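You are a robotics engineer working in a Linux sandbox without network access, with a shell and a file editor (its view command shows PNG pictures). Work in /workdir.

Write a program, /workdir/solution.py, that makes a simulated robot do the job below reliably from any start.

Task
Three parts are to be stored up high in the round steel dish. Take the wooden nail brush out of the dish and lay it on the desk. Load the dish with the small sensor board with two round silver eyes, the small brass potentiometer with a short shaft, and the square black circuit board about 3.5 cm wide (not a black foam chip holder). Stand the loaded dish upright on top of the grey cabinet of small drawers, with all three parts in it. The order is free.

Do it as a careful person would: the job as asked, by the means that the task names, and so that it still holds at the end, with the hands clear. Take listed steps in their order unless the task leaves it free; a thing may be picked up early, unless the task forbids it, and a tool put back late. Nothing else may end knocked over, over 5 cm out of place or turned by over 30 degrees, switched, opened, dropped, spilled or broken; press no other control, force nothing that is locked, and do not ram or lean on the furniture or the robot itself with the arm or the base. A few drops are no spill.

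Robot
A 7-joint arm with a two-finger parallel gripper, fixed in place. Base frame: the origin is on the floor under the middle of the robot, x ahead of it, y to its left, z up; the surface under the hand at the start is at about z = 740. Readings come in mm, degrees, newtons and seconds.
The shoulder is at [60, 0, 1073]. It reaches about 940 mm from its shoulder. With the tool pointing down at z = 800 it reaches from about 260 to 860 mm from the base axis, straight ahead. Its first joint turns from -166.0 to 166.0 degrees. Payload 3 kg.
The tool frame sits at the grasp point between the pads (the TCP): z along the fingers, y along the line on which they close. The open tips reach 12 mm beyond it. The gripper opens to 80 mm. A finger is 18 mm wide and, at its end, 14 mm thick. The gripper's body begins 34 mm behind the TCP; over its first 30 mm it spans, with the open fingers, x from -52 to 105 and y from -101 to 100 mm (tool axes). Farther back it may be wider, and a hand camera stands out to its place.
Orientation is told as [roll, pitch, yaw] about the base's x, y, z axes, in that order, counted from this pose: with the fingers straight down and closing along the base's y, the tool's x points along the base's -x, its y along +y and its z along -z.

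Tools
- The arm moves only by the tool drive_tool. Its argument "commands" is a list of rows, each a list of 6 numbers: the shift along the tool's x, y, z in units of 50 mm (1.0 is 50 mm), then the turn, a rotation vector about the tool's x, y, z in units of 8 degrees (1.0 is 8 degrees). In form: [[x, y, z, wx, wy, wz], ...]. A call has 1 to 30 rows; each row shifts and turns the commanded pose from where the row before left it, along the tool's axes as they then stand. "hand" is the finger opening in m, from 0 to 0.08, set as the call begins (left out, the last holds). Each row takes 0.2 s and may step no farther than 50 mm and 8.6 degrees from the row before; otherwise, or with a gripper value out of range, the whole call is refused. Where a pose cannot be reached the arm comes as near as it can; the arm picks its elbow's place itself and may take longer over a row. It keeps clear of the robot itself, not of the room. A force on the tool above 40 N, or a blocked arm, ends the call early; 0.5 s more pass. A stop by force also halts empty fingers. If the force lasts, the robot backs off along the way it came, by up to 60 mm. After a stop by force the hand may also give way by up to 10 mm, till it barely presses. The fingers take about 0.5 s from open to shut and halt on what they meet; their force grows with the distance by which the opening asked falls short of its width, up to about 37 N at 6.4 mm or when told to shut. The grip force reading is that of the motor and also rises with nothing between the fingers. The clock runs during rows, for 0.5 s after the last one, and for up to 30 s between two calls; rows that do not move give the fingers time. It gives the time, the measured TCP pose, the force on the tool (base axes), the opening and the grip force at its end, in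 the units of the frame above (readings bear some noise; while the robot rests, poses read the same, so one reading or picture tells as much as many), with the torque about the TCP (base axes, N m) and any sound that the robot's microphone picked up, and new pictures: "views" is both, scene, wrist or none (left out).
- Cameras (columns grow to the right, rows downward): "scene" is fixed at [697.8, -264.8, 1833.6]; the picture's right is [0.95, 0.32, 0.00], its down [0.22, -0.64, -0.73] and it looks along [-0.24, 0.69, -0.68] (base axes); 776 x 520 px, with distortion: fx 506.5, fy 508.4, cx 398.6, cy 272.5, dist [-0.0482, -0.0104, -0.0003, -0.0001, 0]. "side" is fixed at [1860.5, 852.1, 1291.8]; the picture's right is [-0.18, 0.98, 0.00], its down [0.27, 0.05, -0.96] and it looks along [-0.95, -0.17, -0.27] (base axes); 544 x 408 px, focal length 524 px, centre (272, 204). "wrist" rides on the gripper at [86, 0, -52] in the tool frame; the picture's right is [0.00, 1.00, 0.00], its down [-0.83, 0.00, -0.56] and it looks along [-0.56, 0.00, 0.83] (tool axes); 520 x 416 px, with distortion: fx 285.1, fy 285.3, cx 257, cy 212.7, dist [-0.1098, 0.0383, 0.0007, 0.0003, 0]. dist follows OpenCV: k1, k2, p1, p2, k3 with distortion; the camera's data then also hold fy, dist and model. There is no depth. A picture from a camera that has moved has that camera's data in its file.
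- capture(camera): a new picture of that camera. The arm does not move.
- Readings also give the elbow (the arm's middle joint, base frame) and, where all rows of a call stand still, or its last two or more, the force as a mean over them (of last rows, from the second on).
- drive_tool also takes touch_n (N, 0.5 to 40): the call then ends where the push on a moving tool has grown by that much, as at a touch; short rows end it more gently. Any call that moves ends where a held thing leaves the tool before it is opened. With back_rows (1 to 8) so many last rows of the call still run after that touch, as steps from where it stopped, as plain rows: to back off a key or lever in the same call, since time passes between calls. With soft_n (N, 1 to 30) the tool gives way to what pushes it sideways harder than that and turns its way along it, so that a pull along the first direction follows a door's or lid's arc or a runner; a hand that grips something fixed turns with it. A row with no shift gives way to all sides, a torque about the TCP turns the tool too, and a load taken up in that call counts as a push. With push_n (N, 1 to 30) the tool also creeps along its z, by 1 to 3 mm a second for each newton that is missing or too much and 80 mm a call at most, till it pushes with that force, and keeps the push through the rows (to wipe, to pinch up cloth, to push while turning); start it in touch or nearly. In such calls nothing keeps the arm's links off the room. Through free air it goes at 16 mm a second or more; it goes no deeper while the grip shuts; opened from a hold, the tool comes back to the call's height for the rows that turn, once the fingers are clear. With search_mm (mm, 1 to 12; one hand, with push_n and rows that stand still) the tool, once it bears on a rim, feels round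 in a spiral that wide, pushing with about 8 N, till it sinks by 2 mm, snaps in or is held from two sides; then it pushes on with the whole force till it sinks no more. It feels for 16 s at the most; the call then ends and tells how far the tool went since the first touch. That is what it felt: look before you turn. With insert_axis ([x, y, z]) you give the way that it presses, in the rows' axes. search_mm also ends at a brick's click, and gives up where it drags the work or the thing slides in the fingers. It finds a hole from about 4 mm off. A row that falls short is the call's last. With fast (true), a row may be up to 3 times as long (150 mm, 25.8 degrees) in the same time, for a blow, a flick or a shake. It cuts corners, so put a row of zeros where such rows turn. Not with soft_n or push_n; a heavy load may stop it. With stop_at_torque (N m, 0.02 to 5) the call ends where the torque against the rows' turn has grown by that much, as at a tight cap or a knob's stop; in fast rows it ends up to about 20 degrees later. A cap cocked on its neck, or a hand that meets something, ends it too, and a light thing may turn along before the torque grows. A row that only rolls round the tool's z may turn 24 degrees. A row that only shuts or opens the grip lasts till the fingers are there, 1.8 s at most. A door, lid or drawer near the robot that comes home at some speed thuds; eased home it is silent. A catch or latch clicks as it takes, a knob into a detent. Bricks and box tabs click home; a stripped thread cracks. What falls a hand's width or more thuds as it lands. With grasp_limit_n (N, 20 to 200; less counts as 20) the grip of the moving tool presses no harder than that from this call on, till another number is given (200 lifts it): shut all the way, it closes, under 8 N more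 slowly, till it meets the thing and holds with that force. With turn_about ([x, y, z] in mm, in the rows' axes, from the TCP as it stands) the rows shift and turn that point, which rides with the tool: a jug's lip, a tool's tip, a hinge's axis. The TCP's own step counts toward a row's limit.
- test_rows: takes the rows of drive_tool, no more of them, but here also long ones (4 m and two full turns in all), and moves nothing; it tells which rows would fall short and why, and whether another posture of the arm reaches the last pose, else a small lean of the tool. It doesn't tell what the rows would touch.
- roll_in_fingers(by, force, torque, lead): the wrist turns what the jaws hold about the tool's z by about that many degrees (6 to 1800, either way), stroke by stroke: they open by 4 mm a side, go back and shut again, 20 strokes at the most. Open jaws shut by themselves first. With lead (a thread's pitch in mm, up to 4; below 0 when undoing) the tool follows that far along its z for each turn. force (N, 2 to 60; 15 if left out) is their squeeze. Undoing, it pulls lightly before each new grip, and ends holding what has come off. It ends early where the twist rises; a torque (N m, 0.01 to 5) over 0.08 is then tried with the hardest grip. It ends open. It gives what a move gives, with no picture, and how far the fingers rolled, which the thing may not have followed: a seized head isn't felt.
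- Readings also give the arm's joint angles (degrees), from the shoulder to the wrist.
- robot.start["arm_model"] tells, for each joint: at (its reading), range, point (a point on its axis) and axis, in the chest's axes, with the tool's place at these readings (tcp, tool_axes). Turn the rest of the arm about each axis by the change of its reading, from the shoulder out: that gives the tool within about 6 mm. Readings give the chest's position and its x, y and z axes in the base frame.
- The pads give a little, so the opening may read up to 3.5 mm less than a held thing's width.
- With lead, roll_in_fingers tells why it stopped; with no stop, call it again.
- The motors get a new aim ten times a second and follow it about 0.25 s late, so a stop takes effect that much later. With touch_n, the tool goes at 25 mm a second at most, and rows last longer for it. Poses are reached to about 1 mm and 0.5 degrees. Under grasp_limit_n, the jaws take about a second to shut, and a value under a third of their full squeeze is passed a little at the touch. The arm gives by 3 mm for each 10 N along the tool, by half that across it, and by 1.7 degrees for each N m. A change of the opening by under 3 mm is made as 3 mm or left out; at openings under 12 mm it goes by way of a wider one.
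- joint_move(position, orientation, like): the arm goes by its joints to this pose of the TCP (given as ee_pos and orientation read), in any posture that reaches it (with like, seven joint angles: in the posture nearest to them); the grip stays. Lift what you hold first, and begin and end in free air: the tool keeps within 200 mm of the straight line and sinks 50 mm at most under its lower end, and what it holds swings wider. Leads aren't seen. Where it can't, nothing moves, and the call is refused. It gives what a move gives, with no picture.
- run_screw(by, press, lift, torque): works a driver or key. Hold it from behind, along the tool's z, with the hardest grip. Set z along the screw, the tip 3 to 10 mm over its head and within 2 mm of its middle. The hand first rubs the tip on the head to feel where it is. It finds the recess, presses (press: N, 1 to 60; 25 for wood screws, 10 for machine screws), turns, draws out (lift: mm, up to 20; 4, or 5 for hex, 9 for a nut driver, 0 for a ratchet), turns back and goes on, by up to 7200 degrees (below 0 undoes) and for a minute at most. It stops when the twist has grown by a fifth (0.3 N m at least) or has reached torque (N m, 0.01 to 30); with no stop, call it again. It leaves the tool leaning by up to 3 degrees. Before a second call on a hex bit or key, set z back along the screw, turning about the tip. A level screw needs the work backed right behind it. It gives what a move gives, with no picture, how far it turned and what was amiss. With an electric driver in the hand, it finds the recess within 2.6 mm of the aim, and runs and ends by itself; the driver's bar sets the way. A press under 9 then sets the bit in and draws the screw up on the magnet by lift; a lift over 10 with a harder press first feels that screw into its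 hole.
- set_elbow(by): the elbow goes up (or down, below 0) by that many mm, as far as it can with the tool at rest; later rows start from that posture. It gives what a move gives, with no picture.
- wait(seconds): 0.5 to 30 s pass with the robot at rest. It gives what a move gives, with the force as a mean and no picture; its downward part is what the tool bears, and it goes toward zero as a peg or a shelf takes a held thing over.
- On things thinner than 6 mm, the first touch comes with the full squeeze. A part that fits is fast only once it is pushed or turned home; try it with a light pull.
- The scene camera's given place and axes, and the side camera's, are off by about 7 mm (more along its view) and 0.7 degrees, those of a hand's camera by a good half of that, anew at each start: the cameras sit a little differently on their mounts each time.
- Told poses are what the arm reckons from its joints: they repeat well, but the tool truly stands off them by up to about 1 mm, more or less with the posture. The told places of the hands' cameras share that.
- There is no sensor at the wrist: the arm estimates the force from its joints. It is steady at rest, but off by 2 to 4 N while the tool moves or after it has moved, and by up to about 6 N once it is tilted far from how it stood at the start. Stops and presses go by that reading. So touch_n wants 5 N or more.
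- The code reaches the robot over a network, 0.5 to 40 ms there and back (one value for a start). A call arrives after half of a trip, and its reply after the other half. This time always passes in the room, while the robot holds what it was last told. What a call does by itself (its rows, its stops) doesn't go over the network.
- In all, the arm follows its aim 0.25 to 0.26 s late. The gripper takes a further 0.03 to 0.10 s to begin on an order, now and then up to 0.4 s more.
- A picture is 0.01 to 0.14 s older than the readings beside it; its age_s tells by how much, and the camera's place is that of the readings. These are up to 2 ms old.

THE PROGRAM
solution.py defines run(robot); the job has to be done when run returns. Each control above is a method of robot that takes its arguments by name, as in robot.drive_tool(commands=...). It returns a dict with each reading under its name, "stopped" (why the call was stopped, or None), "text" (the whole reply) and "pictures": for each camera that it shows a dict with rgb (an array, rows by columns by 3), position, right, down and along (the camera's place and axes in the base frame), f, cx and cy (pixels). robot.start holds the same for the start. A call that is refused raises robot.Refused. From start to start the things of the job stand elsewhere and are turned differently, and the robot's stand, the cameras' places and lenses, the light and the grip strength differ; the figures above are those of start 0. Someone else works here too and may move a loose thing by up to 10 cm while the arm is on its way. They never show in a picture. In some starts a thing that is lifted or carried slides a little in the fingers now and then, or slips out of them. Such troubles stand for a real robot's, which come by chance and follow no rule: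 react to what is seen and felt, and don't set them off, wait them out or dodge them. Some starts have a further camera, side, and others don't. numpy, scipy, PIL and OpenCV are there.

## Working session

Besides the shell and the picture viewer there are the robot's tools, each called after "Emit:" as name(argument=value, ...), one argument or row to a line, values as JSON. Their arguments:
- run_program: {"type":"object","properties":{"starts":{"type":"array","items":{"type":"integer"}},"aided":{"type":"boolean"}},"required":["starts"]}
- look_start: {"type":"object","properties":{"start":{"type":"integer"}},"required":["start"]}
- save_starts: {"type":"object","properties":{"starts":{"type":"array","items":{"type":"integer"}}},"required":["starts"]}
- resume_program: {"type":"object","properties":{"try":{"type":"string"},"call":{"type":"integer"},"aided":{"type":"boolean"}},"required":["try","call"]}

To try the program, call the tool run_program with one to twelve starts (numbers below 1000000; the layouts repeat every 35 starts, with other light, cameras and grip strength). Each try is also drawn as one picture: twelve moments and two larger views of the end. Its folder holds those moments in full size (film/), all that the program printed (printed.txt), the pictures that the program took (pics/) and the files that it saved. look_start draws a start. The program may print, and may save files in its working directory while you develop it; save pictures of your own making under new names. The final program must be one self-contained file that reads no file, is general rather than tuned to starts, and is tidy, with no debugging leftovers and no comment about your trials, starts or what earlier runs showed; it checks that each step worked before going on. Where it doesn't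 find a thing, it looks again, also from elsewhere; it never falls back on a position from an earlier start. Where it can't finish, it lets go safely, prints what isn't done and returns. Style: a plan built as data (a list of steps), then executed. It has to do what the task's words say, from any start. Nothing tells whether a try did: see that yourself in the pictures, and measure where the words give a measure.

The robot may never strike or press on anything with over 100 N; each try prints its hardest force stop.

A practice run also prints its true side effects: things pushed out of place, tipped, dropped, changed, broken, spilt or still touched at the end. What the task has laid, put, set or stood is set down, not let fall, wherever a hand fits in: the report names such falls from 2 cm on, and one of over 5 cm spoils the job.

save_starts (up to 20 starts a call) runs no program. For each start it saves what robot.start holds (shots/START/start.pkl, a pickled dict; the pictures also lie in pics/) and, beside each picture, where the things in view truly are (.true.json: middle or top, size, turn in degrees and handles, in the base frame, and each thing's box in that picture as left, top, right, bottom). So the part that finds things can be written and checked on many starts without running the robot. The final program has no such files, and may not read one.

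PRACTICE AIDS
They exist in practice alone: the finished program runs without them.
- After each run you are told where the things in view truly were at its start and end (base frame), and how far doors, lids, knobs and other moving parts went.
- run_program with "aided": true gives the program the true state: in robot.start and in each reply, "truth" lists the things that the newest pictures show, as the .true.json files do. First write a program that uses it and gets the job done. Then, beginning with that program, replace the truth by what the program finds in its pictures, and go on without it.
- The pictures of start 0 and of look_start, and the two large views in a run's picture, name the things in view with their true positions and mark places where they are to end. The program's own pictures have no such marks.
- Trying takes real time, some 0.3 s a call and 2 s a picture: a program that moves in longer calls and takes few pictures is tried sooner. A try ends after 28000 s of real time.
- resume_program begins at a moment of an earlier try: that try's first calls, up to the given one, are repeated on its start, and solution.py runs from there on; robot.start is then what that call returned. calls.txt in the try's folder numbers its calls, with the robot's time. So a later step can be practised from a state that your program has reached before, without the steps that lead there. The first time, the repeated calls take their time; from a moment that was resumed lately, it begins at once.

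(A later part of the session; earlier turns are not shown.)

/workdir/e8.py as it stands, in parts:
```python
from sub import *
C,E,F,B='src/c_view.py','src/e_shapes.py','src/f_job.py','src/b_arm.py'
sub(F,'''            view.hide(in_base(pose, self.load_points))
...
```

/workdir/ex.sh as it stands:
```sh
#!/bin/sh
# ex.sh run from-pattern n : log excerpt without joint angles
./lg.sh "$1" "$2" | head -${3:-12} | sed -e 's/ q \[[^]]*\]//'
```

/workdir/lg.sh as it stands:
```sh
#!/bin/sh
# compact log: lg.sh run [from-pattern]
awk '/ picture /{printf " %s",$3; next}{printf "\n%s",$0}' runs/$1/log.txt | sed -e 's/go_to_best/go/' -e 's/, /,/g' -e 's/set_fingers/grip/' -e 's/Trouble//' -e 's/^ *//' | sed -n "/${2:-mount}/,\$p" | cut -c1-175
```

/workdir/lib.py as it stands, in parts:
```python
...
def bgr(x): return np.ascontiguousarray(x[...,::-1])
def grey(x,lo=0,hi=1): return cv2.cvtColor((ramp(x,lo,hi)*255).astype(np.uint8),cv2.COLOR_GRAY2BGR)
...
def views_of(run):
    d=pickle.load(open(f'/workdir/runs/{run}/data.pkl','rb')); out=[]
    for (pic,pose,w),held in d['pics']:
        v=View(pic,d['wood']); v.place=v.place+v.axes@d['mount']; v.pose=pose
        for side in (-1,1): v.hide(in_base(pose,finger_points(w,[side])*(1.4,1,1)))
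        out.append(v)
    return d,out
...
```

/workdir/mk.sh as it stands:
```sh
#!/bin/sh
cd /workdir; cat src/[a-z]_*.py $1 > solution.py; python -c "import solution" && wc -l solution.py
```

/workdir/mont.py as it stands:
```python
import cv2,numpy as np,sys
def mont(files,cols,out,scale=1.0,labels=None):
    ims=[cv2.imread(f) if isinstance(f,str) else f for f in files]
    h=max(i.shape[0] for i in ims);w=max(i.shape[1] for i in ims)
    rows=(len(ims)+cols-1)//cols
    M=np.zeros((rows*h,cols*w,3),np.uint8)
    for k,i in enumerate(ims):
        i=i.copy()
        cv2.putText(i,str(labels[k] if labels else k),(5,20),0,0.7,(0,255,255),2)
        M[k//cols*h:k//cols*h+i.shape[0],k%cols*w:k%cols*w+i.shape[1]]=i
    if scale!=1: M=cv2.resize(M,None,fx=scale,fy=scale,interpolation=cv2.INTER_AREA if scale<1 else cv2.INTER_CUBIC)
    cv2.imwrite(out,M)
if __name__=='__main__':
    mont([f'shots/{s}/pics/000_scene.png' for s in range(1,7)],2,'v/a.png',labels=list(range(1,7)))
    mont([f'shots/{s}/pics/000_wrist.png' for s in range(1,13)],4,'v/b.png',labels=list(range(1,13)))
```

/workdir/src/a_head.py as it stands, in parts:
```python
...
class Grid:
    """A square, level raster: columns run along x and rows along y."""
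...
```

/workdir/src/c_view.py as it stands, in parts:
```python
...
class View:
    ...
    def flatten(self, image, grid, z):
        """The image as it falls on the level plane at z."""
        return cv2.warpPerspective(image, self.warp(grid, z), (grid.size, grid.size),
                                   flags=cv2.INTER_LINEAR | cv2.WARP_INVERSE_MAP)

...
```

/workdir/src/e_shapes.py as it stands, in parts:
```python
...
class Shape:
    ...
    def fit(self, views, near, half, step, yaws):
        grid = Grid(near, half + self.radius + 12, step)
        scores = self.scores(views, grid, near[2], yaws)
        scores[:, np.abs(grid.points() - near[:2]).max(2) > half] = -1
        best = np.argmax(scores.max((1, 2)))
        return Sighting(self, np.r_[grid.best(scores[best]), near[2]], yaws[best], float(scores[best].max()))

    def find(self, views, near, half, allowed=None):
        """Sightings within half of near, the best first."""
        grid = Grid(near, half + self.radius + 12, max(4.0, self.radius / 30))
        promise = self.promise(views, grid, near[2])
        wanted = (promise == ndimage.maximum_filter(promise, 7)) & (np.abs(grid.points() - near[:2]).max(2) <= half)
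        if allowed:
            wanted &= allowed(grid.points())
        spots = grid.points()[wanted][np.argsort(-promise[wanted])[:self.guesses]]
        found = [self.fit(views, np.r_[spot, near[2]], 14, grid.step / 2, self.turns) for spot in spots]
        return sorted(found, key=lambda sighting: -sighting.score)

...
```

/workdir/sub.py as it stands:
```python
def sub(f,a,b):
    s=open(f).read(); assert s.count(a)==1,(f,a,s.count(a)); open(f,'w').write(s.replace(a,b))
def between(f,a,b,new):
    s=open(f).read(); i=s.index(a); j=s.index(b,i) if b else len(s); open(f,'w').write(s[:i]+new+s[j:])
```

Emit:
run_program(
  starts=[31,34,43,58],
)

```text
start 31: the program ran to its end; ended at 435 s after 255 calls; force stops 0; side effects: none; picture: runs/025_start31/film.png
truly, at the start (base frame, mm): nail brush middle [250.0, 390.0, 771.0], turned 0.0 degrees; electronics desk top [530.0, 500.0, 740.0], turned 0.0 degrees; distance sensor middle [628.0, 397.0, 747.0], turned 180.0 degrees; parts dish top [250.0, 390.0, 754.0], turned 0.0 degrees; brass potentiometer middle [549.0, 335.0, 748.0], turned 37.0 degrees; stepper driver board middle [733.0, 380.0, 744.0], turned -5.0 degrees; steel parts dish middle [250.0, 390.0, 761.0], turned 0.0 degrees; small parts cabinet top top [40.0, 885.0, 1040.0], turned 0.0 degrees
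truly, at the end (base frame, mm): nail brush middle [463.0, 403.0, 757.0], turned 31.0 degrees; electronics desk top [530.0, 500.0, 740.0], turned 0.0 degrees; distance sensor middle [21.0, 875.0, 1061.0], turned 78.0 degrees; parts dish top [37.0, 879.0, 1054.0], turned -46.0 degrees; brass potentiometer middle [34.0, 915.0, 1063.0], turned -4.0 degrees; stepper driver board middle [58.0, 875.0, 1058.0], turned -11.0 degrees; steel parts dish middle [37.0, 879.0, 1061.0], turned -46.0 degrees; small parts cabinet top top [40.0, 885.0, 1040.0], turned 0.0 degrees; driver chip middle [52.0, 870.0, 1061.0], turned -11.0 degrees; brass potentiometer shaft middle [45.0, 919.0, 1062.0], turned to 0.0 degrees (shut 0.0, open 300.0); top second small parts cabinet drawer middle [-8.0, 880.0, 988.0], slid to 0.0 (shut 0.0, open 125.0); top third small parts cabinet drawer middle [89.0, 880.0, 988.0], slid to 0.0 (shut 0.0, open 125.0); top left small parts cabinet drawer middle [-105.0, 880.0, 988.0], slid to 0.0 (shut 0.0, open 125.0); top right small parts cabinet drawer middle [186.0, 880.0, 988.0], slid to 0.0 (shut 0.0, open 125.0); second second small parts cabinet drawer middle [-8.0, 880.0, 915.0], slid to 0.0 (shut 0.0, open 125.0); second third small parts cabinet drawer middle [89.0, 880.0, 915.0], slid to 0.0 (shut 0.0, open 125.0)
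truly, parts that move: top second small parts cabinet drawer slides from 0 (shut) to 125 (open) mm: 0 at the start, 0 to 0 on the way, 0 at the end; top left small parts cabinet drawer slides from 0 (shut) to 125 (open) mm: 0 at the start, 0 to 0 on the way, 0 at the end; top third small parts cabinet drawer slides from 0 (shut) to 125 (open) mm: 0 at the start, 0 to 0 on the way, 0 at the end; second second small parts cabinet drawer slides from 0 (shut) to 125 (open) mm: 0 at the start, 0 to 0 on the way, 0 at the end; second left small parts cabinet drawer slides from 0 (shut) to 125 (open) mm: 0 at the start, 0 to 0 on the way, 0 at the end; second third small parts cabinet drawer slides from 0 (shut) to 125 (open) mm: 0 at the start, 0 to 0 on the way, 0 at the end; top right small parts cabinet drawer slides from 0 (shut) to 125 (open) mm: 0 at the start, 0 to 0 on the way, 0 at the end; third second small parts cabinet drawer slides from 0 (shut) to 125 (open) mm: 0 at the start, 0 to 0 on the way, 0 at the end
Trying to lay the nail brush on the desk: dropped on purpose.
Trying to lay the nail brush on the desk: the nail brush is no longer where it was.
Trying to lay the nail brush on the desk: it slipped out of the fingers.
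Done: the brush lies on the desk and the loaded dish stands on the cabinet.

start 34: the program ran to its end; ended at 372 s after 219 calls; force stops 0; side effects: none; picture: runs/025_start34/film.png
truly, at the start (base frame, mm): nail brush middle [200.0, 390.0, 771.0], turned 0.0 degrees; electronics desk top [480.0, 500.0, 740.0], turned 0.0 degrees; distance sensor middle [565.0, 539.0, 747.0], turned -49.0 degrees; parts dish top [200.0, 390.0, 754.0], turned 0.0 degrees; brass potentiometer middle [431.0, 481.0, 748.0], turned 60.0 degrees; stepper driver board middle [347.0, 395.0, 744.0], turned 112.0 degrees; steel parts dish middle [200.0, 390.0, 761.0], turned 0.0 degrees; small parts cabinet top top [-10.0, 885.0, 1040.0], turned 0.0 degrees
truly, at the end (base frame, mm): nail brush middle [532.0, 399.0, 757.0], turned 11.0 degrees; electronics desk top [480.0, 500.0, 740.0], turned 0.0 degrees; distance sensor middle [-16.0, 877.0, 1061.0], turned 134.0 degrees; parts dish top [-8.0, 886.0, 1054.0], turned -134.0 degrees; brass potentiometer middle [33.0, 886.0, 1063.0], turned -95.0 degrees; stepper driver board middle [-5.0, 921.0, 1058.0], turned -108.0 degrees; steel parts dish middle [-8.0, 886.0, 1061.0], turned -134.0 degrees; small parts cabinet top top [-10.0, 885.0, 1040.0], turned 0.0 degrees; brass potentiometer shaft middle [36.0, 874.0, 1062.0], turned to 0.0 degrees (shut 0.0, open 300.0); driver chip middle [-10.0, 927.0, 1061.0], turned -108.0 degrees; top third small parts cabinet drawer middle [39.0, 880.0, 988.0], slid to 0.0 (shut 0.0, open 125.0); top second small parts cabinet drawer middle [-58.0, 880.0, 988.0], slid to 0.0 (shut 0.0, open 125.0); top right small parts cabinet drawer middle [136.0, 880.0,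 988.0], slid to 0.0 (shut 0.0, open 125.0); top left small parts cabinet drawer middle [-155.0, 880.0, 988.0], slid to 0.0 (shut 0.0, open 125.0); second third small parts cabinet drawer middle [39.0, 880.0, 915.0], slid to 0.0 (shut 0.0, open 125.0); second second small parts cabinet drawer middle [-58.0, 880.0, 915.0], slid to 0.0 (shut 0.0, open 125.0)
truly, parts that move: top second small parts cabinet drawer slides from 0 (shut) to 125 (open) mm: 0 at the start, 0 to 0 on the way, 0 at the end; top left small parts cabinet drawer slides from 0 (shut) to 125 (open) mm: 0 at the start, 0 to 0 on the way, 0 at the end; top third small parts cabinet drawer slides from 0 (shut) to 125 (open) mm: 0 at the start, 0 to 0 on the way, 0 at the end; second second small parts cabinet drawer slides from 0 (shut) to 125 (open) mm: 0 at the start, 0 to 0 on the way, 0 at the end; second left small parts cabinet drawer slides from 0 (shut) to 125 (open) mm: 0 at the start, 0 to 0 on the way, 0 at the end; second third small parts cabinet drawer slides from 0 (shut) to 125 (open) mm: 0 at the start, 0 to 0 on the way, 0 at the end; top right small parts cabinet drawer slides from 0 (shut) to 125 (open) mm: 0 at the start, 0 to 0 on the way, 0 at the end; third second small parts cabinet drawer slides from 0 (shut) to 125 (open) mm: 0 at the start, 0 to 0 on the way, 0 at the end
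Trying to lay the nail brush on the desk: dropped on purpose.
Done: the brush lies on the desk and the loaded dish stands on the cabinet.

start 43: the program ran to its end; ended at 396 s after 220 calls; force stops 0; side effects: none; picture: runs/025_start43/film.png
truly, at the start (base frame, mm): nail brush middle [340.0, -200.0, 771.0], turned -90.0 degrees; electronics desk top [450.0, -480.0, 740.0], turned -90.0 degrees; distance sensor middle [430.0, -499.0, 747.0], turned 36.0 degrees; parts dish top [340.0, -200.0, 754.0], turned -90.0 degrees; brass potentiometer middle [483.0, -549.0, 748.0], turned 94.0 degrees; stepper driver board middle [238.0, -639.0, 744.0], turned -113.0 degrees; steel parts dish middle [340.0, -200.0, 761.0], turned -90.0 degrees; small parts cabinet top top [835.0, 10.0, 1040.0], turned -90.0 degrees
truly, at the end (base frame, mm): nail brush middle [316.0, -419.0, 757.0], turned -87.0 degrees; electronics desk top [450.0, -480.0, 740.0], turned -90.0 degrees; distance sensor middle [817.0, 27.0, 1061.0], turned 24.0 degrees; parts dish top [825.0, 13.0, 1054.0], turned -154.0 degrees; brass potentiometer middle [869.0, 24.0, 1062.0], turned 104.0 degrees; stepper driver board middle [829.0, -4.0, 1058.0], turned 101.0 degrees; steel parts dish middle [825.0, 13.0, 1061.0], turned -154.0 degrees; small parts cabinet top top [835.0, 10.0, 1040.0], turned -90.0 degrees; driver chip middle [836.0, -7.0, 1061.0], turned 101.0 degrees; brass potentiometer shaft middle [862.0, 33.0, 1058.0], turned to -0.0 degrees (shut 0.0, open 300.0); top second small parts cabinet drawer middle [830.0, 58.0, 988.0], slid to 0.0 (shut 0.0, open 125.0); top third small parts cabinet drawer middle [830.0, -39.0, 988.0], slid to 0.0 (shut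 0.0, open 125.0); top left small parts cabinet drawer middle [830.0, 155.0, 988.0], slid to 0.0 (shut 0.0, open 125.0); top right small parts cabinet drawer middle [830.0, -136.0, 988.0], slid to 0.0 (shut 0.0, open 125.0); second second small parts cabinet drawer middle [830.0, 58.0, 915.0], slid to 0.0 (shut 0.0, open 125.0); second third small parts cabinet drawer middle [830.0, -39.0, 915.0], slid to 0.0 (shut 0.0, open 125.0)
truly, parts that move: top second small parts cabinet drawer slides from 0 (shut) to 125 (open) mm: 0 at the start, 0 to 0 on the way, 0 at the end; top left small parts cabinet drawer slides from 0 (shut) to 125 (open) mm: 0 at the start, 0 to 0 on the way, 0 at the end; top third small parts cabinet drawer slides from 0 (shut) to 125 (open) mm: 0 at the start, 0 to 0 on the way, 0 at the end; second second small parts cabinet drawer slides from 0 (shut) to 125 (open) mm: 0 at the start, 0 to 0 on the way, 0 at the end; second left small parts cabinet drawer slides from 0 (shut) to 125 (open) mm: 0 at the start, 0 to 0 on the way, 0 at the end; top right small parts cabinet drawer slides from 0 (shut) to 125 (open) mm: 0 at the start, 0 to 0 on the way, 0 at the end; second right small parts cabinet drawer slides from 0 (shut) to 125 (open) mm: 0 at the start, 0 to 0 on the way, 0 at the end; second third small parts cabinet drawer slides from 0 (shut) to 125 (open) mm: 0 at the start, 0 to 0 on the way, 0 at the end
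Trying to lay the nail brush on the desk: dropped on purpose.
Trying to put the sensor board in the dish: the sensor board is no longer where it was.
Done: the brush lies on the desk and the loaded dish stands on the cabinet.

start 58: the program ran to its end; ended at 362 s after 198 calls; force stops 0; side effects: none; picture: runs/025_start58/film.png
truly, at the start (base frame, mm): nail brush middle [390.0, -250.0, 771.0], turned -90.0 degrees; electronics desk top [500.0, -530.0, 740.0], turned -90.0 degrees; distance sensor middle [300.0, -429.0, 747.0], turned 103.0 degrees; parts dish top [390.0, -250.0, 754.0], turned -90.0 degrees; brass potentiometer middle [382.0, -678.0, 748.0], turned -63.0 degrees; stepper driver board middle [485.0, -542.0, 744.0], turned -125.0 degrees; steel parts dish middle [390.0, -250.0, 761.0], turned -90.0 degrees; small parts cabinet top top [885.0, -40.0, 1040.0], turned -90.0 degrees
truly, at the end (base frame, mm): nail brush middle [363.0, -561.0, 758.0], turned -92.0 degrees; electronics desk top [500.0, -530.0, 740.0], turned -90.0 degrees; distance sensor middle [867.0, -29.0, 1061.0], turned 48.0 degrees; parts dish top [881.0, -37.0, 1054.0], turned -146.0 degrees; brass potentiometer middle [904.0, -25.0, 1062.0], turned -59.0 degrees; stepper driver board middle [889.0, -64.0, 1058.0], turned 121.0 degrees; steel parts dish middle [881.0, -37.0, 1061.0], turned -146.0 degrees; small parts cabinet top top [885.0, -40.0, 1040.0], turned -90.0 degrees; driver chip middle [897.0, -65.0, 1061.0], turned 121.0 degrees; brass potentiometer shaft middle [913.0, -31.0, 1058.0], turned to -0.0 degrees (shut 0.0, open 300.0); top second small parts cabinet drawer middle [880.0, 9.0, 988.0], slid to 0.0 (shut 0.0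, open 125.0); top third small parts cabinet drawer middle [880.0, -88.0, 988.0], slid to 0.0 (shut 0.0, open 125.0); top left small parts cabinet drawer middle [880.0, 106.0, 988.0], slid to 0.0 (shut 0.0, open 125.0); top right small parts cabinet drawer middle [880.0, -185.0, 988.0], slid to 0.0 (shut 0.0, open 125.0); second second small parts cabinet drawer middle [880.0, 9.0, 915.0], slid to 0.0 (shut 0.0, open 125.0); second third small parts cabinet drawer middle [880.0, -88.0, 915.0], slid to 0.0 (shut 0.0, open 125.0)
truly, parts that move: top left small parts cabinet drawer slides from 0 (shut) to 125 (open) mm: 0 at the start, 0 to 0 on the way, 0 at the end; top second small parts cabinet drawer slides from 0 (shut) to 125 (open) mm: 0 at the start, 0 to 0 on the way, 0 at the end; top third small parts cabinet drawer slides from 0 (shut) to 125 (open) mm: 0 at the start, 0 to 0 on the way, 0 at the end; second second small parts cabinet drawer slides from 0 (shut) to 125 (open) mm: 0 at the start, 0 to 0 on the way, 0 at the end; top right small parts cabinet drawer slides from 0 (shut) to 125 (open) mm: 0 at the start, 0 to 0 on the way, 0 at the end; supply power key slides from 0 (shut) to 2 (open) mm: -0 at the start, -0 to -0 on the way, -0 at the end; second right small parts cabinet drawer slides from 0 (shut) to 125 (open) mm: 0 at the start, 0 to 0 on the way, 0 at the end; voltage dial turns from 0 (shut) to 270 (open) degrees: 0 at the start, 0 to 0 on the way, 0 at the end
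Trying to lay the nail brush on the desk: dropped on purpose.
Trying to lay the nail brush on the desk: the nail brush is no longer where it was.
Done: the brush lies on the desk and the loaded dish stands on the cabinet.
```

```bash
cd /workdir && for s in 31 58 34 43; do echo "== $s"; ./ex.sh 025_start$s "SABOTAGE drop nail" 60 | awk '/guesses sensor/{exit} {print}' | grep -E "spot nail|confirm|feel|slipp|lay_over" | cut -c1-100 | sed -e 's/nail brush //' -e 's/ F \[.*//' ; done
```

```text
== 31
119.0 spot ([237,373,754],171,0.51,'F1')
126.2 confirm RAISED ('the is no longer where it was') [243,371,837,0,-5,171] [31,8,31,15
133.1 spot ([252,371,754],170,0.54,'F1')
140.8 confirm [2.8,-0.8,0.0] ([255,370,754],170,0.72,'F1')
150.2 feel False at [255.1,370.5,778.9] aim [254.8,370.4,778.0]
156.7 move RAISED ('it slipped out of the fingers') [354,397,830,0,0,170] [29,18,23,138,-16,26,-104]
156.7 go RAISED ('it slipped out of the fingers') [354,397,830,0,0,170] [29,18,23,138,-16,26,-104] s
161.2 spot ([267,372,754],31,0.31)
169.8 confirm [-8.4,0.4,0.0] ([259,372,754],31,0.43,'F0')
180.0 feel False at [259.6,372.1,779.0] aim [259.1,372.4,778.7]
200.3 feel True at [461.2,400.1,767.4] aim [461.2,399.9,753.0]
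204.3 confirm [0.8,0.8,0.0] ([461,401,740],209,0.38,'F0')
== 58
108.7 spot ([376,-267,754],87,0.44,'F1')
115.3 confirm RAISED ('the is no longer where it was') [376,-267,836,0,5,-93] [-26,8,-13,
120.1 spot ([377,-250,754],87,0.7,'F1')
126.2 confirm [0.8,2.0,0.0] ([378,-248,754],87,0.64,'F1')
135.6 feel False at [378.0,-244.0,779.3] aim [378.1,-243.5,779.4]
151.2 feel True at [364.8,-556.6,765.5] aim [364.3,-556.0,753.4]
155.2 confirm [0.0,0.8,0.0] ([364,-559,740],-93,0.57,'F2')
== 34
117.6 spot ([208,405,754],12,0.68)
130.5 confirm [0.0,0.0,0.0] ([208,405,754],12,0.71)
139.9 feel False at [201.3,403.5,779.7] aim [201.2,403.9,779.4]
161.7 feel True at [525.7,397.8,765.7] aim [524.8,398.2,753.8]
165.6 confirm [1.2,-2.0,0.0] ([533,398,740],190,0.4)
== 43
113.8 spot ([353,-201,754],94,0.6)
120.7 confirm [-0.8,0.8,0.0] ([352,-200,754],94,0.66)
130.2 feel False at [352.5,-202.5,779.9] aim [352.3,-201.7,779.4]
145.4 feel True at [316.8,-418.2,766.4] aim [316.2,-418.1,754.0]
149.4 confirm [1.2,-1.2,0.0] ([317,-417,740],-86,0.47)
```

```bash
cd /workdir && python - <<'EOF'
from sub import *
sub('src/e_shapes.py','''        found = [self.fit(views, np.r_[spot, near[2]], 14, grid.step / 2, self.turns) for spot in spots]
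''','''        doubt = np.clip(self.radius / 2, 14, 24)
        found = [self.fit(views, np.r_[spot, near[2]], doubt, grid.step / 2, self.turns) for spot in spots]
''')
EOF
./mk.sh debug.py
```

```text
1233 solution.py
```

Emit:
run_program(
  starts=[105,106,107,108,109,110,111,112],
)

```text
start 105: the program ran to its end; ended at 703 s after 410 calls; force stops 0; side effects: none; picture: runs/026_start105/film.png
truly, at the start (base frame, mm): nail brush middle [200.0, 390.0, 771.0], turned 0.0 degrees; electronics desk top [480.0, 500.0, 740.0], turned 0.0 degrees; distance sensor middle [290.0, 268.0, 747.0], turned 26.0 degrees; parts dish top [200.0, 390.0, 754.0], turned 0.0 degrees; brass potentiometer middle [575.0, 391.0, 748.0], turned -44.0 degrees; stepper driver board middle [607.0, 328.0, 744.0], turned 161.0 degrees; steel parts dish middle [200.0, 390.0, 761.0], turned 0.0 degrees; small parts cabinet top top [-10.0, 885.0, 1040.0], turned 0.0 degrees
truly, at the end (base frame, mm): nail brush middle [440.0, 400.0, 757.0], turned -5.0 degrees; electronics desk top [480.0, 500.0, 740.0], turned 0.0 degrees; distance sensor middle [-42.0, 878.0, 1061.0], turned 3.0 degrees; parts dish top [-11.0, 888.0, 1054.0], turned -49.0 degrees; brass potentiometer middle [-52.0, 904.0, 1061.0], turned 119.0 degrees; stepper driver board middle [-25.0, 914.0, 1058.0], turned 31.0 degrees; steel parts dish middle [-11.0, 888.0, 1061.0], turned -49.0 degrees; small parts cabinet top top [-10.0, 885.0, 1040.0], turned 0.0 degrees; brass potentiometer shaft middle [-47.0, 903.0, 1073.0], turned to 0.2 degrees (shut 0.0, open 300.0); driver chip middle [-25.0, 907.0, 1061.0], turned 31.0 degrees; top third small parts cabinet drawer middle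 [39.0, 880.0, 988.0], slid to 0.0 (shut 0.0, open 125.0); top second small parts cabinet drawer middle [-58.0, 880.0, 988.0], slid to 0.0 (shut 0.0, open 125.0); top right small parts cabinet drawer middle [136.0, 880.0, 988.0], slid to 0.0 (shut 0.0, open 125.0); top left small parts cabinet drawer middle [-155.0, 880.0, 988.0], slid to 0.0 (shut 0.0, open 125.0); second third small parts cabinet drawer middle [39.0, 880.0, 915.0], slid to 0.0 (shut 0.0, open 125.0); second second small parts cabinet drawer middle [-58.0, 880.0, 915.0], slid to 0.0 (shut 0.0, open 125.0)
truly, parts that move: top second small parts cabinet drawer slides from 0 (shut) to 125 (open) mm: 0 at the start, 0 to 0 on the way, 0 at the end; top left small parts cabinet drawer slides from 0 (shut) to 125 (open) mm: 0 at the start, 0 to 0 on the way, 0 at the end; top third small parts cabinet drawer slides from 0 (shut) to 125 (open) mm: 0 at the start, 0 to 0 on the way, 0 at the end; second second small parts cabinet drawer slides from 0 (shut) to 125 (open) mm: 0 at the start, 0 to 0 on the way, 0 at the end; second left small parts cabinet drawer slides from 0 (shut) to 125 (open) mm: 0 at the start, 0 to 0 on the way, 0 at the end; second third small parts cabinet drawer slides from 0 (shut) to 125 (open) mm: 0 at the start, 0 to 0 on the way, 0 at the end; top right small parts cabinet drawer slides from 0 (shut) to 125 (open) mm: 0 at the start, 0 to 0 on the way, 0 at the end; supply power key slides from 0 (shut) to 2 (open) mm: -0 at the start, -0 to -0 on the way, -0 at the end
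Trying to lay the nail brush on the desk: it slipped out of the fingers.
Trying to put the potentiometer in the dish: it slipped out of the fingers.
Trying to stand the dish on the cabinet: it slipped out of the fingers.
Done: the brush lies on the desk and the loaded dish stands on the cabinet.

start 106: the program ran to its end; ended at 411 s after 221 calls; force stops 0; side effects: none; picture: runs/026_start106/film.png
truly, at the start (base frame, mm): nail brush middle [300.0, 390.0, 771.0], turned 0.0 degrees; electronics desk top [580.0, 500.0, 740.0], turned 0.0 degrees; distance sensor middle [666.0, 476.0, 747.0], turned -117.0 degrees; parts dish top [300.0, 390.0, 754.0], turned 0.0 degrees; brass potentiometer middle [475.0, 293.0, 748.0], turned 39.0 degrees; stepper driver board middle [830.0, 328.0, 744.0], turned -173.0 degrees; steel parts dish middle [300.0, 390.0, 761.0], turned 0.0 degrees; small parts cabinet top top [90.0, 885.0, 1040.0], turned 0.0 degrees
truly, at the end (base frame, mm): nail brush middle [555.0, 402.0, 757.0], turned 0.0 degrees; electronics desk top [580.0, 500.0, 740.0], turned 0.0 degrees; distance sensor middle [108.0, 895.0, 1061.0], turned 137.0 degrees; parts dish top [91.0, 878.0, 1054.0], turned -119.0 degrees; brass potentiometer middle [60.0, 905.0, 1062.0], turned -120.0 degrees; stepper driver board middle [75.0, 867.0, 1058.0], turned -151.0 degrees; steel parts dish middle [91.0, 878.0, 1061.0], turned -119.0 degrees; small parts cabinet top top [90.0, 885.0, 1040.0], turned 0.0 degrees; driver chip middle [76.0, 875.0, 1061.0], turned -151.0 degrees; brass potentiometer shaft middle [59.0, 893.0, 1058.0], turned to 0.0 degrees (shut 0.0, open 300.0); top second small parts cabinet drawer middle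 [42.0, 880.0, 988.0], slid to 0.0 (shut 0.0, open 125.0); top third small parts cabinet drawer middle [139.0, 880.0, 988.0], slid to 0.0 (shut 0.0, open 125.0); top left small parts cabinet drawer middle [-55.0, 880.0, 988.0], slid to 0.0 (shut 0.0, open 125.0); top right small parts cabinet drawer middle [236.0, 880.0, 988.0], slid to 0.0 (shut 0.0, open 125.0); second second small parts cabinet drawer middle [42.0, 880.0, 915.0], slid to 0.0 (shut 0.0, open 125.0); second third small parts cabinet drawer middle [139.0, 880.0, 915.0], slid to 0.0 (shut 0.0, open 125.0)
truly, parts that move: top left small parts cabinet drawer slides from 0 (shut) to 125 (open) mm: 0 at the start, 0 to 0 on the way, 0 at the end; top second small parts cabinet drawer slides from 0 (shut) to 125 (open) mm: 0 at the start, 0 to 0 on the way, 0 at the end; second left small parts cabinet drawer slides from 0 (shut) to 125 (open) mm: 0 at the start, 0 to 0 on the way, 0 at the end; top third small parts cabinet drawer slides from 0 (shut) to 125 (open) mm: 0 at the start, 0 to 0 on the way, 0 at the end; second second small parts cabinet drawer slides from 0 (shut) to 125 (open) mm: 0 at the start, 0 to 0 on the way, 0 at the end; second third small parts cabinet drawer slides from 0 (shut) to 125 (open) mm: 0 at the start, 0 to 0 on the way, 0 at the end; third left small parts cabinet drawer slides from 0 (shut) to 125 (open) mm: 0 at the start, 0 to 0 on the way, 0 at the end; top right small parts cabinet drawer slides from 0 (shut) to 125 (open) mm: 0 at the start, 0 to 0 on the way, 0 at the end
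Trying to put the sensor board in the dish: it slipped out of the fingers.
Trying to put the sensor board in the dish: it slipped out of the fingers.
Done: the brush lies on the desk and the loaded dish stands on the cabinet.

start 107: the program ran to its end; ended at 386 s after 203 calls; force stops 0; side effects: none; picture: runs/026_start107/film.png
truly, at the start (base frame, mm): nail brush middle [300.0, 390.0, 771.0], turned 0.0 degrees; electronics desk top [580.0, 500.0, 740.0], turned 0.0 degrees; distance sensor middle [635.0, 316.0, 747.0], turned -85.0 degrees; parts dish top [300.0, 390.0, 754.0], turned 0.0 degrees; brass potentiometer middle [676.0, 289.0, 748.0], turned -42.0 degrees; stepper driver board middle [696.0, 496.0, 744.0], turned 168.0 degrees; steel parts dish middle [300.0, 390.0, 761.0], turned 0.0 degrees; small parts cabinet top top [90.0, 885.0, 1040.0], turned 0.0 degrees
truly, at the end (base frame, mm): nail brush middle [506.0, 377.0, 757.0], turned -1.0 degrees; electronics desk top [580.0, 500.0, 740.0], turned 0.0 degrees; distance sensor middle [105.0, 899.0, 1061.0], turned 117.0 degrees; parts dish top [91.0, 884.0, 1054.0], turned -143.0 degrees; brass potentiometer middle [64.0, 915.0, 1062.0], turned -125.0 degrees; stepper driver board middle [70.0, 868.0, 1058.0], turned 124.0 degrees; steel parts dish middle [91.0, 884.0, 1061.0], turned -143.0 degrees; small parts cabinet top top [90.0, 885.0, 1040.0], turned 0.0 degrees; driver chip middle [78.0, 868.0, 1061.0], turned 124.0 degrees; brass potentiometer shaft middle [62.0, 903.0, 1062.0], turned to 0.0 degrees (shut 0.0, open 300.0); top second small parts cabinet drawer middle [42.0, 880.0, 988.0], slid to 0.0 (shut 0.0, open 125.0); top third small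 parts cabinet drawer middle [139.0, 880.0, 988.0], slid to 0.0 (shut 0.0, open 125.0); top left small parts cabinet drawer middle [-55.0, 880.0, 988.0], slid to 0.0 (shut 0.0, open 125.0); top right small parts cabinet drawer middle [236.0, 880.0, 988.0], slid to 0.0 (shut 0.0, open 125.0); second second small parts cabinet drawer middle [42.0, 880.0, 915.0], slid to 0.0 (shut 0.0, open 125.0); second third small parts cabinet drawer middle [139.0, 880.0, 915.0], slid to 0.0 (shut 0.0, open 125.0)
truly, parts that move: top second small parts cabinet drawer slides from 0 (shut) to 125 (open) mm: 0 at the start, 0 to 0 on the way, 0 at the end; top third small parts cabinet drawer slides from 0 (shut) to 125 (open) mm: 0 at the start, 0 to 0 on the way, 0 at the end; top left small parts cabinet drawer slides from 0 (shut) to 125 (open) mm: 0 at the start, 0 to 0 on the way, 0 at the end; second second small parts cabinet drawer slides from 0 (shut) to 125 (open) mm: 0 at the start, 0 to 0 on the way, 0 at the end; second third small parts cabinet drawer slides from 0 (shut) to 125 (open) mm: 0 at the start, 0 to 0 on the way, 0 at the end; second left small parts cabinet drawer slides from 0 (shut) to 125 (open) mm: 0 at the start, 0 to 0 on the way, 0 at the end; top right small parts cabinet drawer slides from 0 (shut) to 125 (open) mm: 0 at the start, 0 to 0 on the way, 0 at the end; third second small parts cabinet drawer slides from 0 (shut) to 125 (open) mm: 0 at the start, 0 to 0 on the way, 0 at the end
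Trying to put the sensor board in the dish: the sensor board is no longer where it was.
Done: the brush lies on the desk and the loaded dish stands on the cabinet.

start 108: the program ran to its end; ended at 381 s after 194 calls; force stops 0; side effects: none; picture: runs/026_start108/film.png
truly, at the start (base frame, mm): nail brush middle [200.0, 390.0, 771.0], turned 0.0 degrees; electronics desk top [480.0, 500.0, 740.0], turned 0.0 degrees; distance sensor middle [455.0, 304.0, 747.0], turned 18.0 degrees; parts dish top [200.0, 390.0, 754.0], turned 0.0 degrees; brass potentiometer middle [493.0, 401.0, 748.0], turned -42.0 degrees; stepper driver board middle [732.0, 385.0, 744.0], turned 53.0 degrees; steel parts dish middle [200.0, 390.0, 761.0], turned 0.0 degrees; small parts cabinet top top [-10.0, 885.0, 1040.0], turned 0.0 degrees
truly, at the end (base frame, mm): nail brush middle [390.0, 425.0, 757.0], turned 0.0 degrees; electronics desk top [480.0, 500.0, 740.0], turned 0.0 degrees; distance sensor middle [-24.0, 893.0, 1061.0], turned -134.0 degrees; parts dish top [-2.0, 880.0, 1054.0], turned -133.0 degrees; brass potentiometer middle [-14.0, 852.0, 1062.0], turned 148.0 degrees; stepper driver board middle [20.0, 877.0, 1058.0], turned -19.0 degrees; steel parts dish middle [-2.0, 880.0, 1061.0], turned -133.0 degrees; small parts cabinet top top [-10.0, 885.0, 1040.0], turned 0.0 degrees; brass potentiometer shaft middle [-25.0, 854.0, 1058.0], turned to -0.0 degrees (shut 0.0, open 300.0); driver chip middle [14.0, 873.0, 1061.0], turned -19.0 degrees; top second small parts cabinet drawer middle [-58.0, 880.0, 988.0], slid to 0.0 (shut 0.0, open 125.0); top third small parts cabinet drawer middle [39.0, 880.0, 988.0], slid to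 0.0 (shut 0.0, open 125.0); top left small parts cabinet drawer middle [-155.0, 880.0, 988.0], slid to 0.0 (shut 0.0, open 125.0); top right small parts cabinet drawer middle [136.0, 880.0, 988.0], slid to 0.0 (shut 0.0, open 125.0); second second small parts cabinet drawer middle [-58.0, 880.0, 915.0], slid to 0.0 (shut 0.0, open 125.0); second third small parts cabinet drawer middle [39.0, 880.0, 915.0], slid to 0.0 (shut 0.0, open 125.0)
truly, parts that move: top second small parts cabinet drawer slides from 0 (shut) to 125 (open) mm: 0 at the start, 0 to 0 on the way, 0 at the end; top third small parts cabinet drawer slides from 0 (shut) to 125 (open) mm: 0 at the start, 0 to 0 on the way, 0 at the end; top left small parts cabinet drawer slides from 0 (shut) to 125 (open) mm: 0 at the start, 0 to 0 on the way, 0 at the end; second second small parts cabinet drawer slides from 0 (shut) to 125 (open) mm: 0 at the start, 0 to 0 on the way, 0 at the end; top right small parts cabinet drawer slides from 0 (shut) to 125 (open) mm: 0 at the start, 0 to 0 on the way, 0 at the end; second third small parts cabinet drawer slides from 0 (shut) to 125 (open) mm: 0 at the start, 0 to 0 on the way, 0 at the end; second left small parts cabinet drawer slides from 0 (shut) to 125 (open) mm: 0 at the start, 0 to 0 on the way, 0 at the end; voltage dial turns from 0 (shut) to 270 (open) degrees: 0 at the start, 0 to 0 on the way, 0 at the end
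Done: the brush lies on the desk and the loaded dish stands on the cabinet.

start 109: the program ran to its end; ended at 356 s after 182 calls; force stops 0; side effects: none; picture: runs/026_start109/film.png
truly, at the start (base frame, mm): nail brush middle [340.0, -200.0, 771.0], turned -90.0 degrees; electronics desk top [450.0, -480.0, 740.0], turned -90.0 degrees; distance sensor middle [255.0, -519.0, 747.0], turned -116.0 degrees; parts dish top [340.0, -200.0, 754.0], turned -90.0 degrees; brass potentiometer middle [346.0, -405.0, 748.0], turned -52.0 degrees; stepper driver board middle [229.0, -633.0, 744.0], turned 40.0 degrees; steel parts dish middle [340.0, -200.0, 761.0], turned -90.0 degrees; small parts cabinet top top [835.0, 10.0, 1040.0], turned -90.0 degrees
truly, at the end (base frame, mm): nail brush middle [364.0, -608.0, 757.0], turned -90.0 degrees; electronics desk top [450.0, -480.0, 740.0], turned -90.0 degrees; distance sensor middle [837.0, 24.0, 1061.0], turned 176.0 degrees; parts dish top [833.0, 4.0, 1054.0], turned -156.0 degrees; brass potentiometer middle [865.0, -5.0, 1062.0], turned -111.0 degrees; stepper driver board middle [831.0, -14.0, 1058.0], turned -107.0 degrees; steel parts dish middle [833.0, 4.0, 1061.0], turned -156.0 degrees; small parts cabinet top top [835.0, 10.0, 1040.0], turned -90.0 degrees; driver chip middle [826.0, -8.0, 1061.0], turned -107.0 degrees; brass potentiometer shaft middle [866.0, -16.0, 1058.0], turned to -0.0 degrees (shut 0.0, open 300.0); top second small parts cabinet drawer middle [830.0, 58.0, 988.0], slid to 0.0 (shut 0.0, open 125.0); top third small parts cabinet drawer middle [830.0, -39.0, 988.0], slid to 0.0 (shut 0.0, open 125.0); top left small parts cabinet drawer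 middle [830.0, 155.0, 988.0], slid to 0.0 (shut 0.0, open 125.0); top right small parts cabinet drawer middle [830.0, -136.0, 988.0], slid to 0.0 (shut 0.0, open 125.0); second second small parts cabinet drawer middle [830.0, 58.0, 915.0], slid to 0.0 (shut 0.0, open 125.0); second third small parts cabinet drawer middle [830.0, -39.0, 915.0], slid to 0.0 (shut 0.0, open 125.0)
truly, parts that move: top second small parts cabinet drawer slides from 0 (shut) to 125 (open) mm: 0 at the start, 0 to 0 on the way, 0 at the end; top left small parts cabinet drawer slides from 0 (shut) to 125 (open) mm: 0 at the start, 0 to 0 on the way, 0 at the end; top third small parts cabinet drawer slides from 0 (shut) to 125 (open) mm: 0 at the start, 0 to 0 on the way, 0 at the end; top right small parts cabinet drawer slides from 0 (shut) to 125 (open) mm: 0 at the start, 0 to 0 on the way, 0 at the end; second right small parts cabinet drawer slides from 0 (shut) to 125 (open) mm: 0 at the start, 0 to 0 on the way, 0 at the end; second third small parts cabinet drawer slides from 0 (shut) to 125 (open) mm: 0 at the start, 0 to 0 on the way, 0 at the end; heat dial turns from 0 (shut) to 270 (open) degrees: 0 at the start, 0 to 0 on the way, 0 at the end; station power key slides from 0 (shut) to 2 (open) mm: -0 at the start, -0 to -0 on the way, -0 at the end
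Done: the brush lies on the desk and the loaded dish stands on the cabinet.

start 110: the program ran to its end; ended at 399 s after 213 calls; force stops 0; side effects: none; picture: runs/026_start110/film.png
truly, at the start (base frame, mm): nail brush middle [250.0, 390.0, 771.0], turned 0.0 degrees; electronics desk top [530.0, 500.0, 740.0], turned 0.0 degrees; distance sensor middle [683.0, 419.0, 747.0], turned 122.0 degrees; parts dish top [250.0, 390.0, 754.0], turned 0.0 degrees; brass potentiometer middle [361.0, 388.0, 748.0], turned 123.0 degrees; stepper driver board middle [598.0, 481.0, 744.0], turned -173.0 degrees; steel parts dish middle [250.0, 390.0, 761.0], turned 0.0 degrees; small parts cabinet top top [40.0, 885.0, 1040.0], turned 0.0 degrees
truly, at the end (base frame, mm): nail brush middle [489.0, 377.0, 757.0], turned 0.0 degrees; electronics desk top [530.0, 500.0, 740.0], turned 0.0 degrees; distance sensor middle [18.0, 874.0, 1061.0], turned 90.0 degrees; parts dish top [36.0, 872.0, 1054.0], turned -34.0 degrees; brass potentiometer middle [52.0, 902.0, 1063.0], turned 144.0 degrees; stepper driver board middle [56.0, 866.0, 1058.0], turned 158.0 degrees; steel parts dish middle [36.0, 872.0, 1061.0], turned -34.0 degrees; small parts cabinet top top [40.0, 885.0, 1040.0], turned 0.0 degrees; driver chip middle [62.0, 869.0, 1061.0], turned 158.0 degrees; brass potentiometer shaft middle [40.0, 905.0, 1062.0], turned to 0.0 degrees (shut 0.0, open 300.0); top second small parts cabinet drawer middle [-8.0, 880.0, 988.0], slid to 0.0 (shut 0.0, open 125.0); top third small parts cabinet drawer middle [89.0, 880.0, 988.0], slid to 0.0 (shut 0.0, open 125.0); top left small parts cabinet drawer middle [-105.0, 880.0, 988.0],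 slid to 0.0 (shut 0.0, open 125.0); top right small parts cabinet drawer middle [186.0, 880.0, 988.0], slid to 0.0 (shut 0.0, open 125.0); second second small parts cabinet drawer middle [-8.0, 880.0, 915.0], slid to 0.0 (shut 0.0, open 125.0); second third small parts cabinet drawer middle [89.0, 880.0, 915.0], slid to 0.0 (shut 0.0, open 125.0)
truly, parts that move: top left small parts cabinet drawer slides from 0 (shut) to 125 (open) mm: 0 at the start, 0 to 0 on the way, 0 at the end; top second small parts cabinet drawer slides from 0 (shut) to 125 (open) mm: 0 at the start, 0 to 0 on the way, 0 at the end; top right small parts cabinet drawer slides from 0 (shut) to 125 (open) mm: 0 at the start, 0 to 0 on the way, 0 at the end; top third small parts cabinet drawer slides from 0 (shut) to 125 (open) mm: 0 at the start, 0 to 0 on the way, 0 at the end; second right small parts cabinet drawer slides from 0 (shut) to 125 (open) mm: 0 at the start, 0 to 0 on the way, 0 at the end; second third small parts cabinet drawer slides from 0 (shut) to 125 (open) mm: 0 at the start, 0 to 0 on the way, 0 at the end; voltage dial turns from 0 (shut) to 270 (open) degrees: 0 at the start, 0 to 0 on the way, 0 at the end; supply power key slides from 0 (shut) to 2 (open) mm: -0 at the start, -0 to -0 on the way, -0 at the end
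Trying to put the potentiometer in the dish: the fingers missed the potentiometer.
Done: the brush lies on the desk and the loaded dish stands on the cabinet.

start 111: the program ran to its end; ended at 366 s after 195 calls; force stops 0; side effects: none; picture: runs/026_start111/film.png
truly, at the start (base frame, mm): nail brush middle [390.0, -150.0, 771.0], turned -90.0 degrees; electronics desk top [500.0, -430.0, 740.0], turned -90.0 degrees; distance sensor middle [451.0, -470.0, 747.0], turned 140.0 degrees; parts dish top [390.0, -150.0, 754.0], turned -90.0 degrees; brass potentiometer middle [327.0, -483.0, 748.0], turned 139.0 degrees; stepper driver board middle [400.0, -288.0, 744.0], turned -14.0 degrees; steel parts dish middle [390.0, -150.0, 761.0], turned -90.0 degrees; small parts cabinet top top [885.0, 60.0, 1040.0], turned -90.0 degrees
truly, at the end (base frame, mm): nail brush middle [389.0, -609.0, 757.0], turned -90.0 degrees; electronics desk top [500.0, -430.0, 740.0], turned -90.0 degrees; distance sensor middle [875.0, 65.0, 1061.0], turned 52.0 degrees; parts dish top [883.0, 56.0, 1054.0], turned -176.0 degrees; brass potentiometer middle [902.0, 65.0, 1062.0], turned -71.0 degrees; stepper driver board middle [895.0, 32.0, 1058.0], turned -70.0 degrees; steel parts dish middle [883.0, 56.0, 1061.0], turned -176.0 degrees; small parts cabinet top top [885.0, 60.0, 1040.0], turned -90.0 degrees; driver chip middle [888.0, 34.0, 1061.0], turned -70.0 degrees; brass potentiometer shaft middle [910.0, 56.0, 1062.0], turned to 0.0 degrees (shut 0.0, open 300.0); top second small parts cabinet drawer middle [880.0, 108.0, 988.0], slid to 0.0 (shut 0.0, open 125.0); top third small parts cabinet drawer middle [880.0, 11.0,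 988.0], slid to 0.0 (shut 0.0, open 125.0); top left small parts cabinet drawer middle [880.0, 205.0, 988.0], slid to 0.0 (shut 0.0, open 125.0); top right small parts cabinet drawer middle [880.0, -86.0, 988.0], slid to 0.0 (shut 0.0, open 125.0); second second small parts cabinet drawer middle [880.0, 108.0, 915.0], slid to 0.0 (shut 0.0, open 125.0); second third small parts cabinet drawer middle [880.0, 11.0, 915.0], slid to 0.0 (shut 0.0, open 125.0)
truly, parts that move: top second small parts cabinet drawer slides from 0 (shut) to 125 (open) mm: 0 at the start, 0 to 0 on the way, 0 at the end; top third small parts cabinet drawer slides from 0 (shut) to 125 (open) mm: 0 at the start, 0 to 0 on the way, 0 at the end; top left small parts cabinet drawer slides from 0 (shut) to 125 (open) mm: 0 at the start, 0 to 0 on the way, 0 at the end; top right small parts cabinet drawer slides from 0 (shut) to 125 (open) mm: 0 at the start, 0 to 0 on the way, 0 at the end; voltage dial turns from 0 (shut) to 270 (open) degrees: 0 at the start, 0 to 0 on the way, 0 at the end; supply power key slides from 0 (shut) to 2 (open) mm: -0 at the start, -0 to -0 on the way, -0 at the end; second right small parts cabinet drawer slides from 0 (shut) to 125 (open) mm: 0 at the start, 0 to 0 on the way, 0 at the end; heat dial turns from 0 (shut) to 270 (open) degrees: 0 at the start, 0 to 0 on the way, 0 at the end
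Trying to put the sensor board in the dish: the sensor board is not to be seen in the dish.
Done: the brush lies on the desk and the loaded dish stands on the cabinet.

start 112: the program ran to its end; ended at 524 s after 311 calls; force stops 1, the hardest at 40 N; side effects: none; picture: runs/026_start112/film.png
truly, at the start (base frame, mm): nail brush middle [340.0, -150.0, 771.0], turned -90.0 degrees; electronics desk top [450.0, -430.0, 740.0], turned -90.0 degrees; distance sensor middle [356.0, -376.0, 747.0], turned -93.0 degrees; parts dish top [340.0, -150.0, 754.0], turned -90.0 degrees; brass potentiometer middle [449.0, -196.0, 748.0], turned 2.0 degrees; stepper driver board middle [246.0, -381.0, 744.0], turned 51.0 degrees; steel parts dish middle [340.0, -150.0, 761.0], turned -90.0 degrees; small parts cabinet top top [835.0, 60.0, 1040.0], turned -90.0 degrees
truly, at the end (base frame, mm): nail brush middle [341.0, -532.0, 757.0], turned -89.0 degrees; electronics desk top [450.0, -430.0, 740.0], turned -90.0 degrees; distance sensor middle [855.0, 78.0, 1061.0], turned 131.0 degrees; parts dish top [834.0, 60.0, 1054.0], turned 114.0 degrees; brass potentiometer middle [835.0, 30.0, 1062.0], turned -146.0 degrees; stepper driver board middle [810.0, 68.0, 1058.0], turned -28.0 degrees; steel parts dish middle [834.0, 60.0, 1061.0], turned 114.0 degrees; small parts cabinet top top [835.0, 60.0, 1040.0], turned -90.0 degrees; driver chip middle [803.0, 65.0, 1061.0], turned -28.0 degrees; brass potentiometer shaft middle [829.0, 20.0, 1058.0], turned to 0.0 degrees (shut 0.0, open 300.0); top second small parts cabinet drawer middle [830.0, 108.0, 988.0], slid to 0.0 (shut 0.0, open 125.0); top third small parts cabinet drawer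 middle [830.0, 11.0, 988.0], slid to 0.0 (shut 0.0, open 125.0); top left small parts cabinet drawer middle [830.0, 205.0, 988.0], slid to 0.0 (shut 0.0, open 125.0); top right small parts cabinet drawer middle [830.0, -86.0, 988.0], slid to 0.0 (shut 0.0, open 125.0); second second small parts cabinet drawer middle [830.0, 108.0, 915.0], slid to 0.0 (shut 0.0, open 125.0); second third small parts cabinet drawer middle [830.0, 11.0, 915.0], slid to 0.0 (shut 0.0, open 125.0)
truly, parts that move: top second small parts cabinet drawer slides from 0 (shut) to 125 (open) mm: 0 at the start, 0 to 0 on the way, 0 at the end; top left small parts cabinet drawer slides from 0 (shut) to 125 (open) mm: 0 at the start, 0 to 0 on the way, 0 at the end; top third small parts cabinet drawer slides from 0 (shut) to 125 (open) mm: 0 at the start, 0 to 0 on the way, 0 at the end; top right small parts cabinet drawer slides from 0 (shut) to 125 (open) mm: 0 at the start, 0 to 0 on the way, 0 at the end; second right small parts cabinet drawer slides from 0 (shut) to 125 (open) mm: 0 at the start, 0 to 0 on the way, 0 at the end; second third small parts cabinet drawer slides from 0 (shut) to 125 (open) mm: 0 at the start, 0 to 0 on the way, 0 at the end; supply power key slides from 0 (shut) to 2 (open) mm: -0 at the start, -0 to -0 on the way, -0 at the end; third right small parts cabinet drawer slides from 0 (shut) to 125 (open) mm: 0 at the start, 0 to 0 on the way, 0 at the end
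Trying to put the sensor board in the dish: the sensor board is not to be seen in the dish.
Trying to put the sensor board in the dish: the sensor board is not to be seen.
Done: the brush lies on the desk and the loaded dish stands on the cabinet.
```

```bash
cd /workdir && for s in 111 112; do ./ex.sh 026_start$s . 400 | grep -B2 "contents" | grep -E "go|contents" | cut -c1-80 | paste - - ; done; ./ex.sh 026_start112 . 400 | grep -B3 -A1 "40 N" | cut -c1-120; ./ex.sh 026_start110 "guesses pot" 12 | cut -c1-120;  ./ex.sh 026_start105 . 400 | grep -B5 "slipped" | tail -7 | cut -c1-120; cat > t15.py <<'EOF'
from lib import *
L=[]
for run in ('026_start111','026_start112'):
    d,vs=views_of(run)
    for r in [r for r in d['rec'] if r[0]=='cover'][1:4]:
        v=vs[r[1]]; g=Grid(r[2],80,0.66); z=r[2][2]+18
        a=bgr(v.flatten(v.rgb,g,z)); m=cv2.resize(r[3][10:-10,10:-10].astype(np.uint8),a.shape[:2],interpolation=0)
        b=grey(v.flatten(v.detail,g,z),0,0.05); b[m>0,0]=0
        L.append(np.vstack([a,b]))
mont(L,6,'v/a.png',1.0)
EOF
python t15.py
```

```text
99.2 go [457,-157,979,0,24,-6] cost 0.3 #12	99.2 contents 1292 new 1292
193.5 go [434,-98,978,0,24,48] cost 0.2 #19	193.5 contents 212 new 212
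200.1 go [387,-157,974,0,18,48] cost 1.6 #20	200.1 contents 1644 new 1644
249.0 go [458,-137,978,0,24,12] cost 0.2 #24	249.0 contents 1656 new 1460
304.8 go [398,-218,978,0,24,-79] cost 0.3 #28	304.8 contents 3572 new 840
366.4 go [820,70,1278,0,24,165] cost 2.3 #31	366.4 contents 3804 new 464
93.0 go [407,-160,979,0,24,-10] cost 0.2 #12	93.0 contents 1916 new 1916
187.5 go [399,-120,978,0,24,26] cost 0.3 #19	187.5 contents 224 new 224
193.7 go [404,-116,1047,0,24,26] cost 1.7 #20	193.7 contents 0 new 0
337.3 go [375,-88,978,0,24,62] cost 0.9 #45	337.3 contents 312 new 312
413.6 go [375,-93,978,0,24,62] cost 1.1 #53	413.6 contents 2072 new 1632
462.2 go [351,-216,978,0,24,-82] cost 0.3 #57	462.2 contents 3500 new 932
523.7 go [778,94,1278,0,24,148] cost 2.1 #60	523.7 contents 3612 new 1076
376.9 go [243,-386,806,0,-5,51] cost 1.7
378.1 grip 50 -> 50.6 #51
378.1 confirm black board [0.0,0.0,0.0] ([247,-381,740],51,0.86)
385.9 STOP drive_tool {'touch_n': 6.5} | stopped in row 26: the force on the tool passed its limit at 40 N (the readings
385.9 feel True at [245.6,-381.2,753.4] aim [246.1,-381.2,747.7] F [0.6,-1.0,1.1] w 50.6
245.6 guesses potentiometer [[348,388],[788,526],[788,568],[692,402]]
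253.2 go [287,408,867,0,24,161] cost 0.5 #24
253.2 spot potentiometer ([355,388,740],33,0.76)
261.8 go [359,392,814,0,-5,213] cost 1.2
263.1 grip 37 -> 36.7 #25
263.1 confirm potentiometer [0.0,1.4,0.0] ([355,389,740],31,0.72)
271.8 feel False at [356.2,389.8,755.0] aim [355.9,389.8,754.7] F [-1.5,0.3,0.1] w 36.7
273.1 grip 0 -> 0.0
275.3 grip 37 -> 37.0
280.5 go [308,375,922,0,18,197] cost 1.6 #26
280.5 spot potentiometer ([330,301,740],350,0.7)
286.8 go [271,327,867,0,24,156] cost 0.7 #27
377.9 confirm dish [1.0,-6.0,0.0] ([200,387,740],-18,0.67)
387.0 feel False at [266.0,411.7,775.0] aim [266.0,411.2,774.5] F [1.5,0.3,-0.2] w 26.4
388.3 grip 0 -> 2.7
389.9 route_to via [[266,411,1114],[2,818,1114]]
391.4 STOP drive_tool {} | stopped in row 4: the held thing left the tool; the commanded pose is now the measured one | 
391.4 move RAISED ('it slipped out of the fingers') [266,411,883,20,0,110] [54,11,5,134,15,52,-61] stopped in row 4: the
391.4 go RAISED ('it slipped out of the fingers') [266,411,883,20,0,110] [54,11,5,134,15,52,-61] stopped in row 4: the h
```

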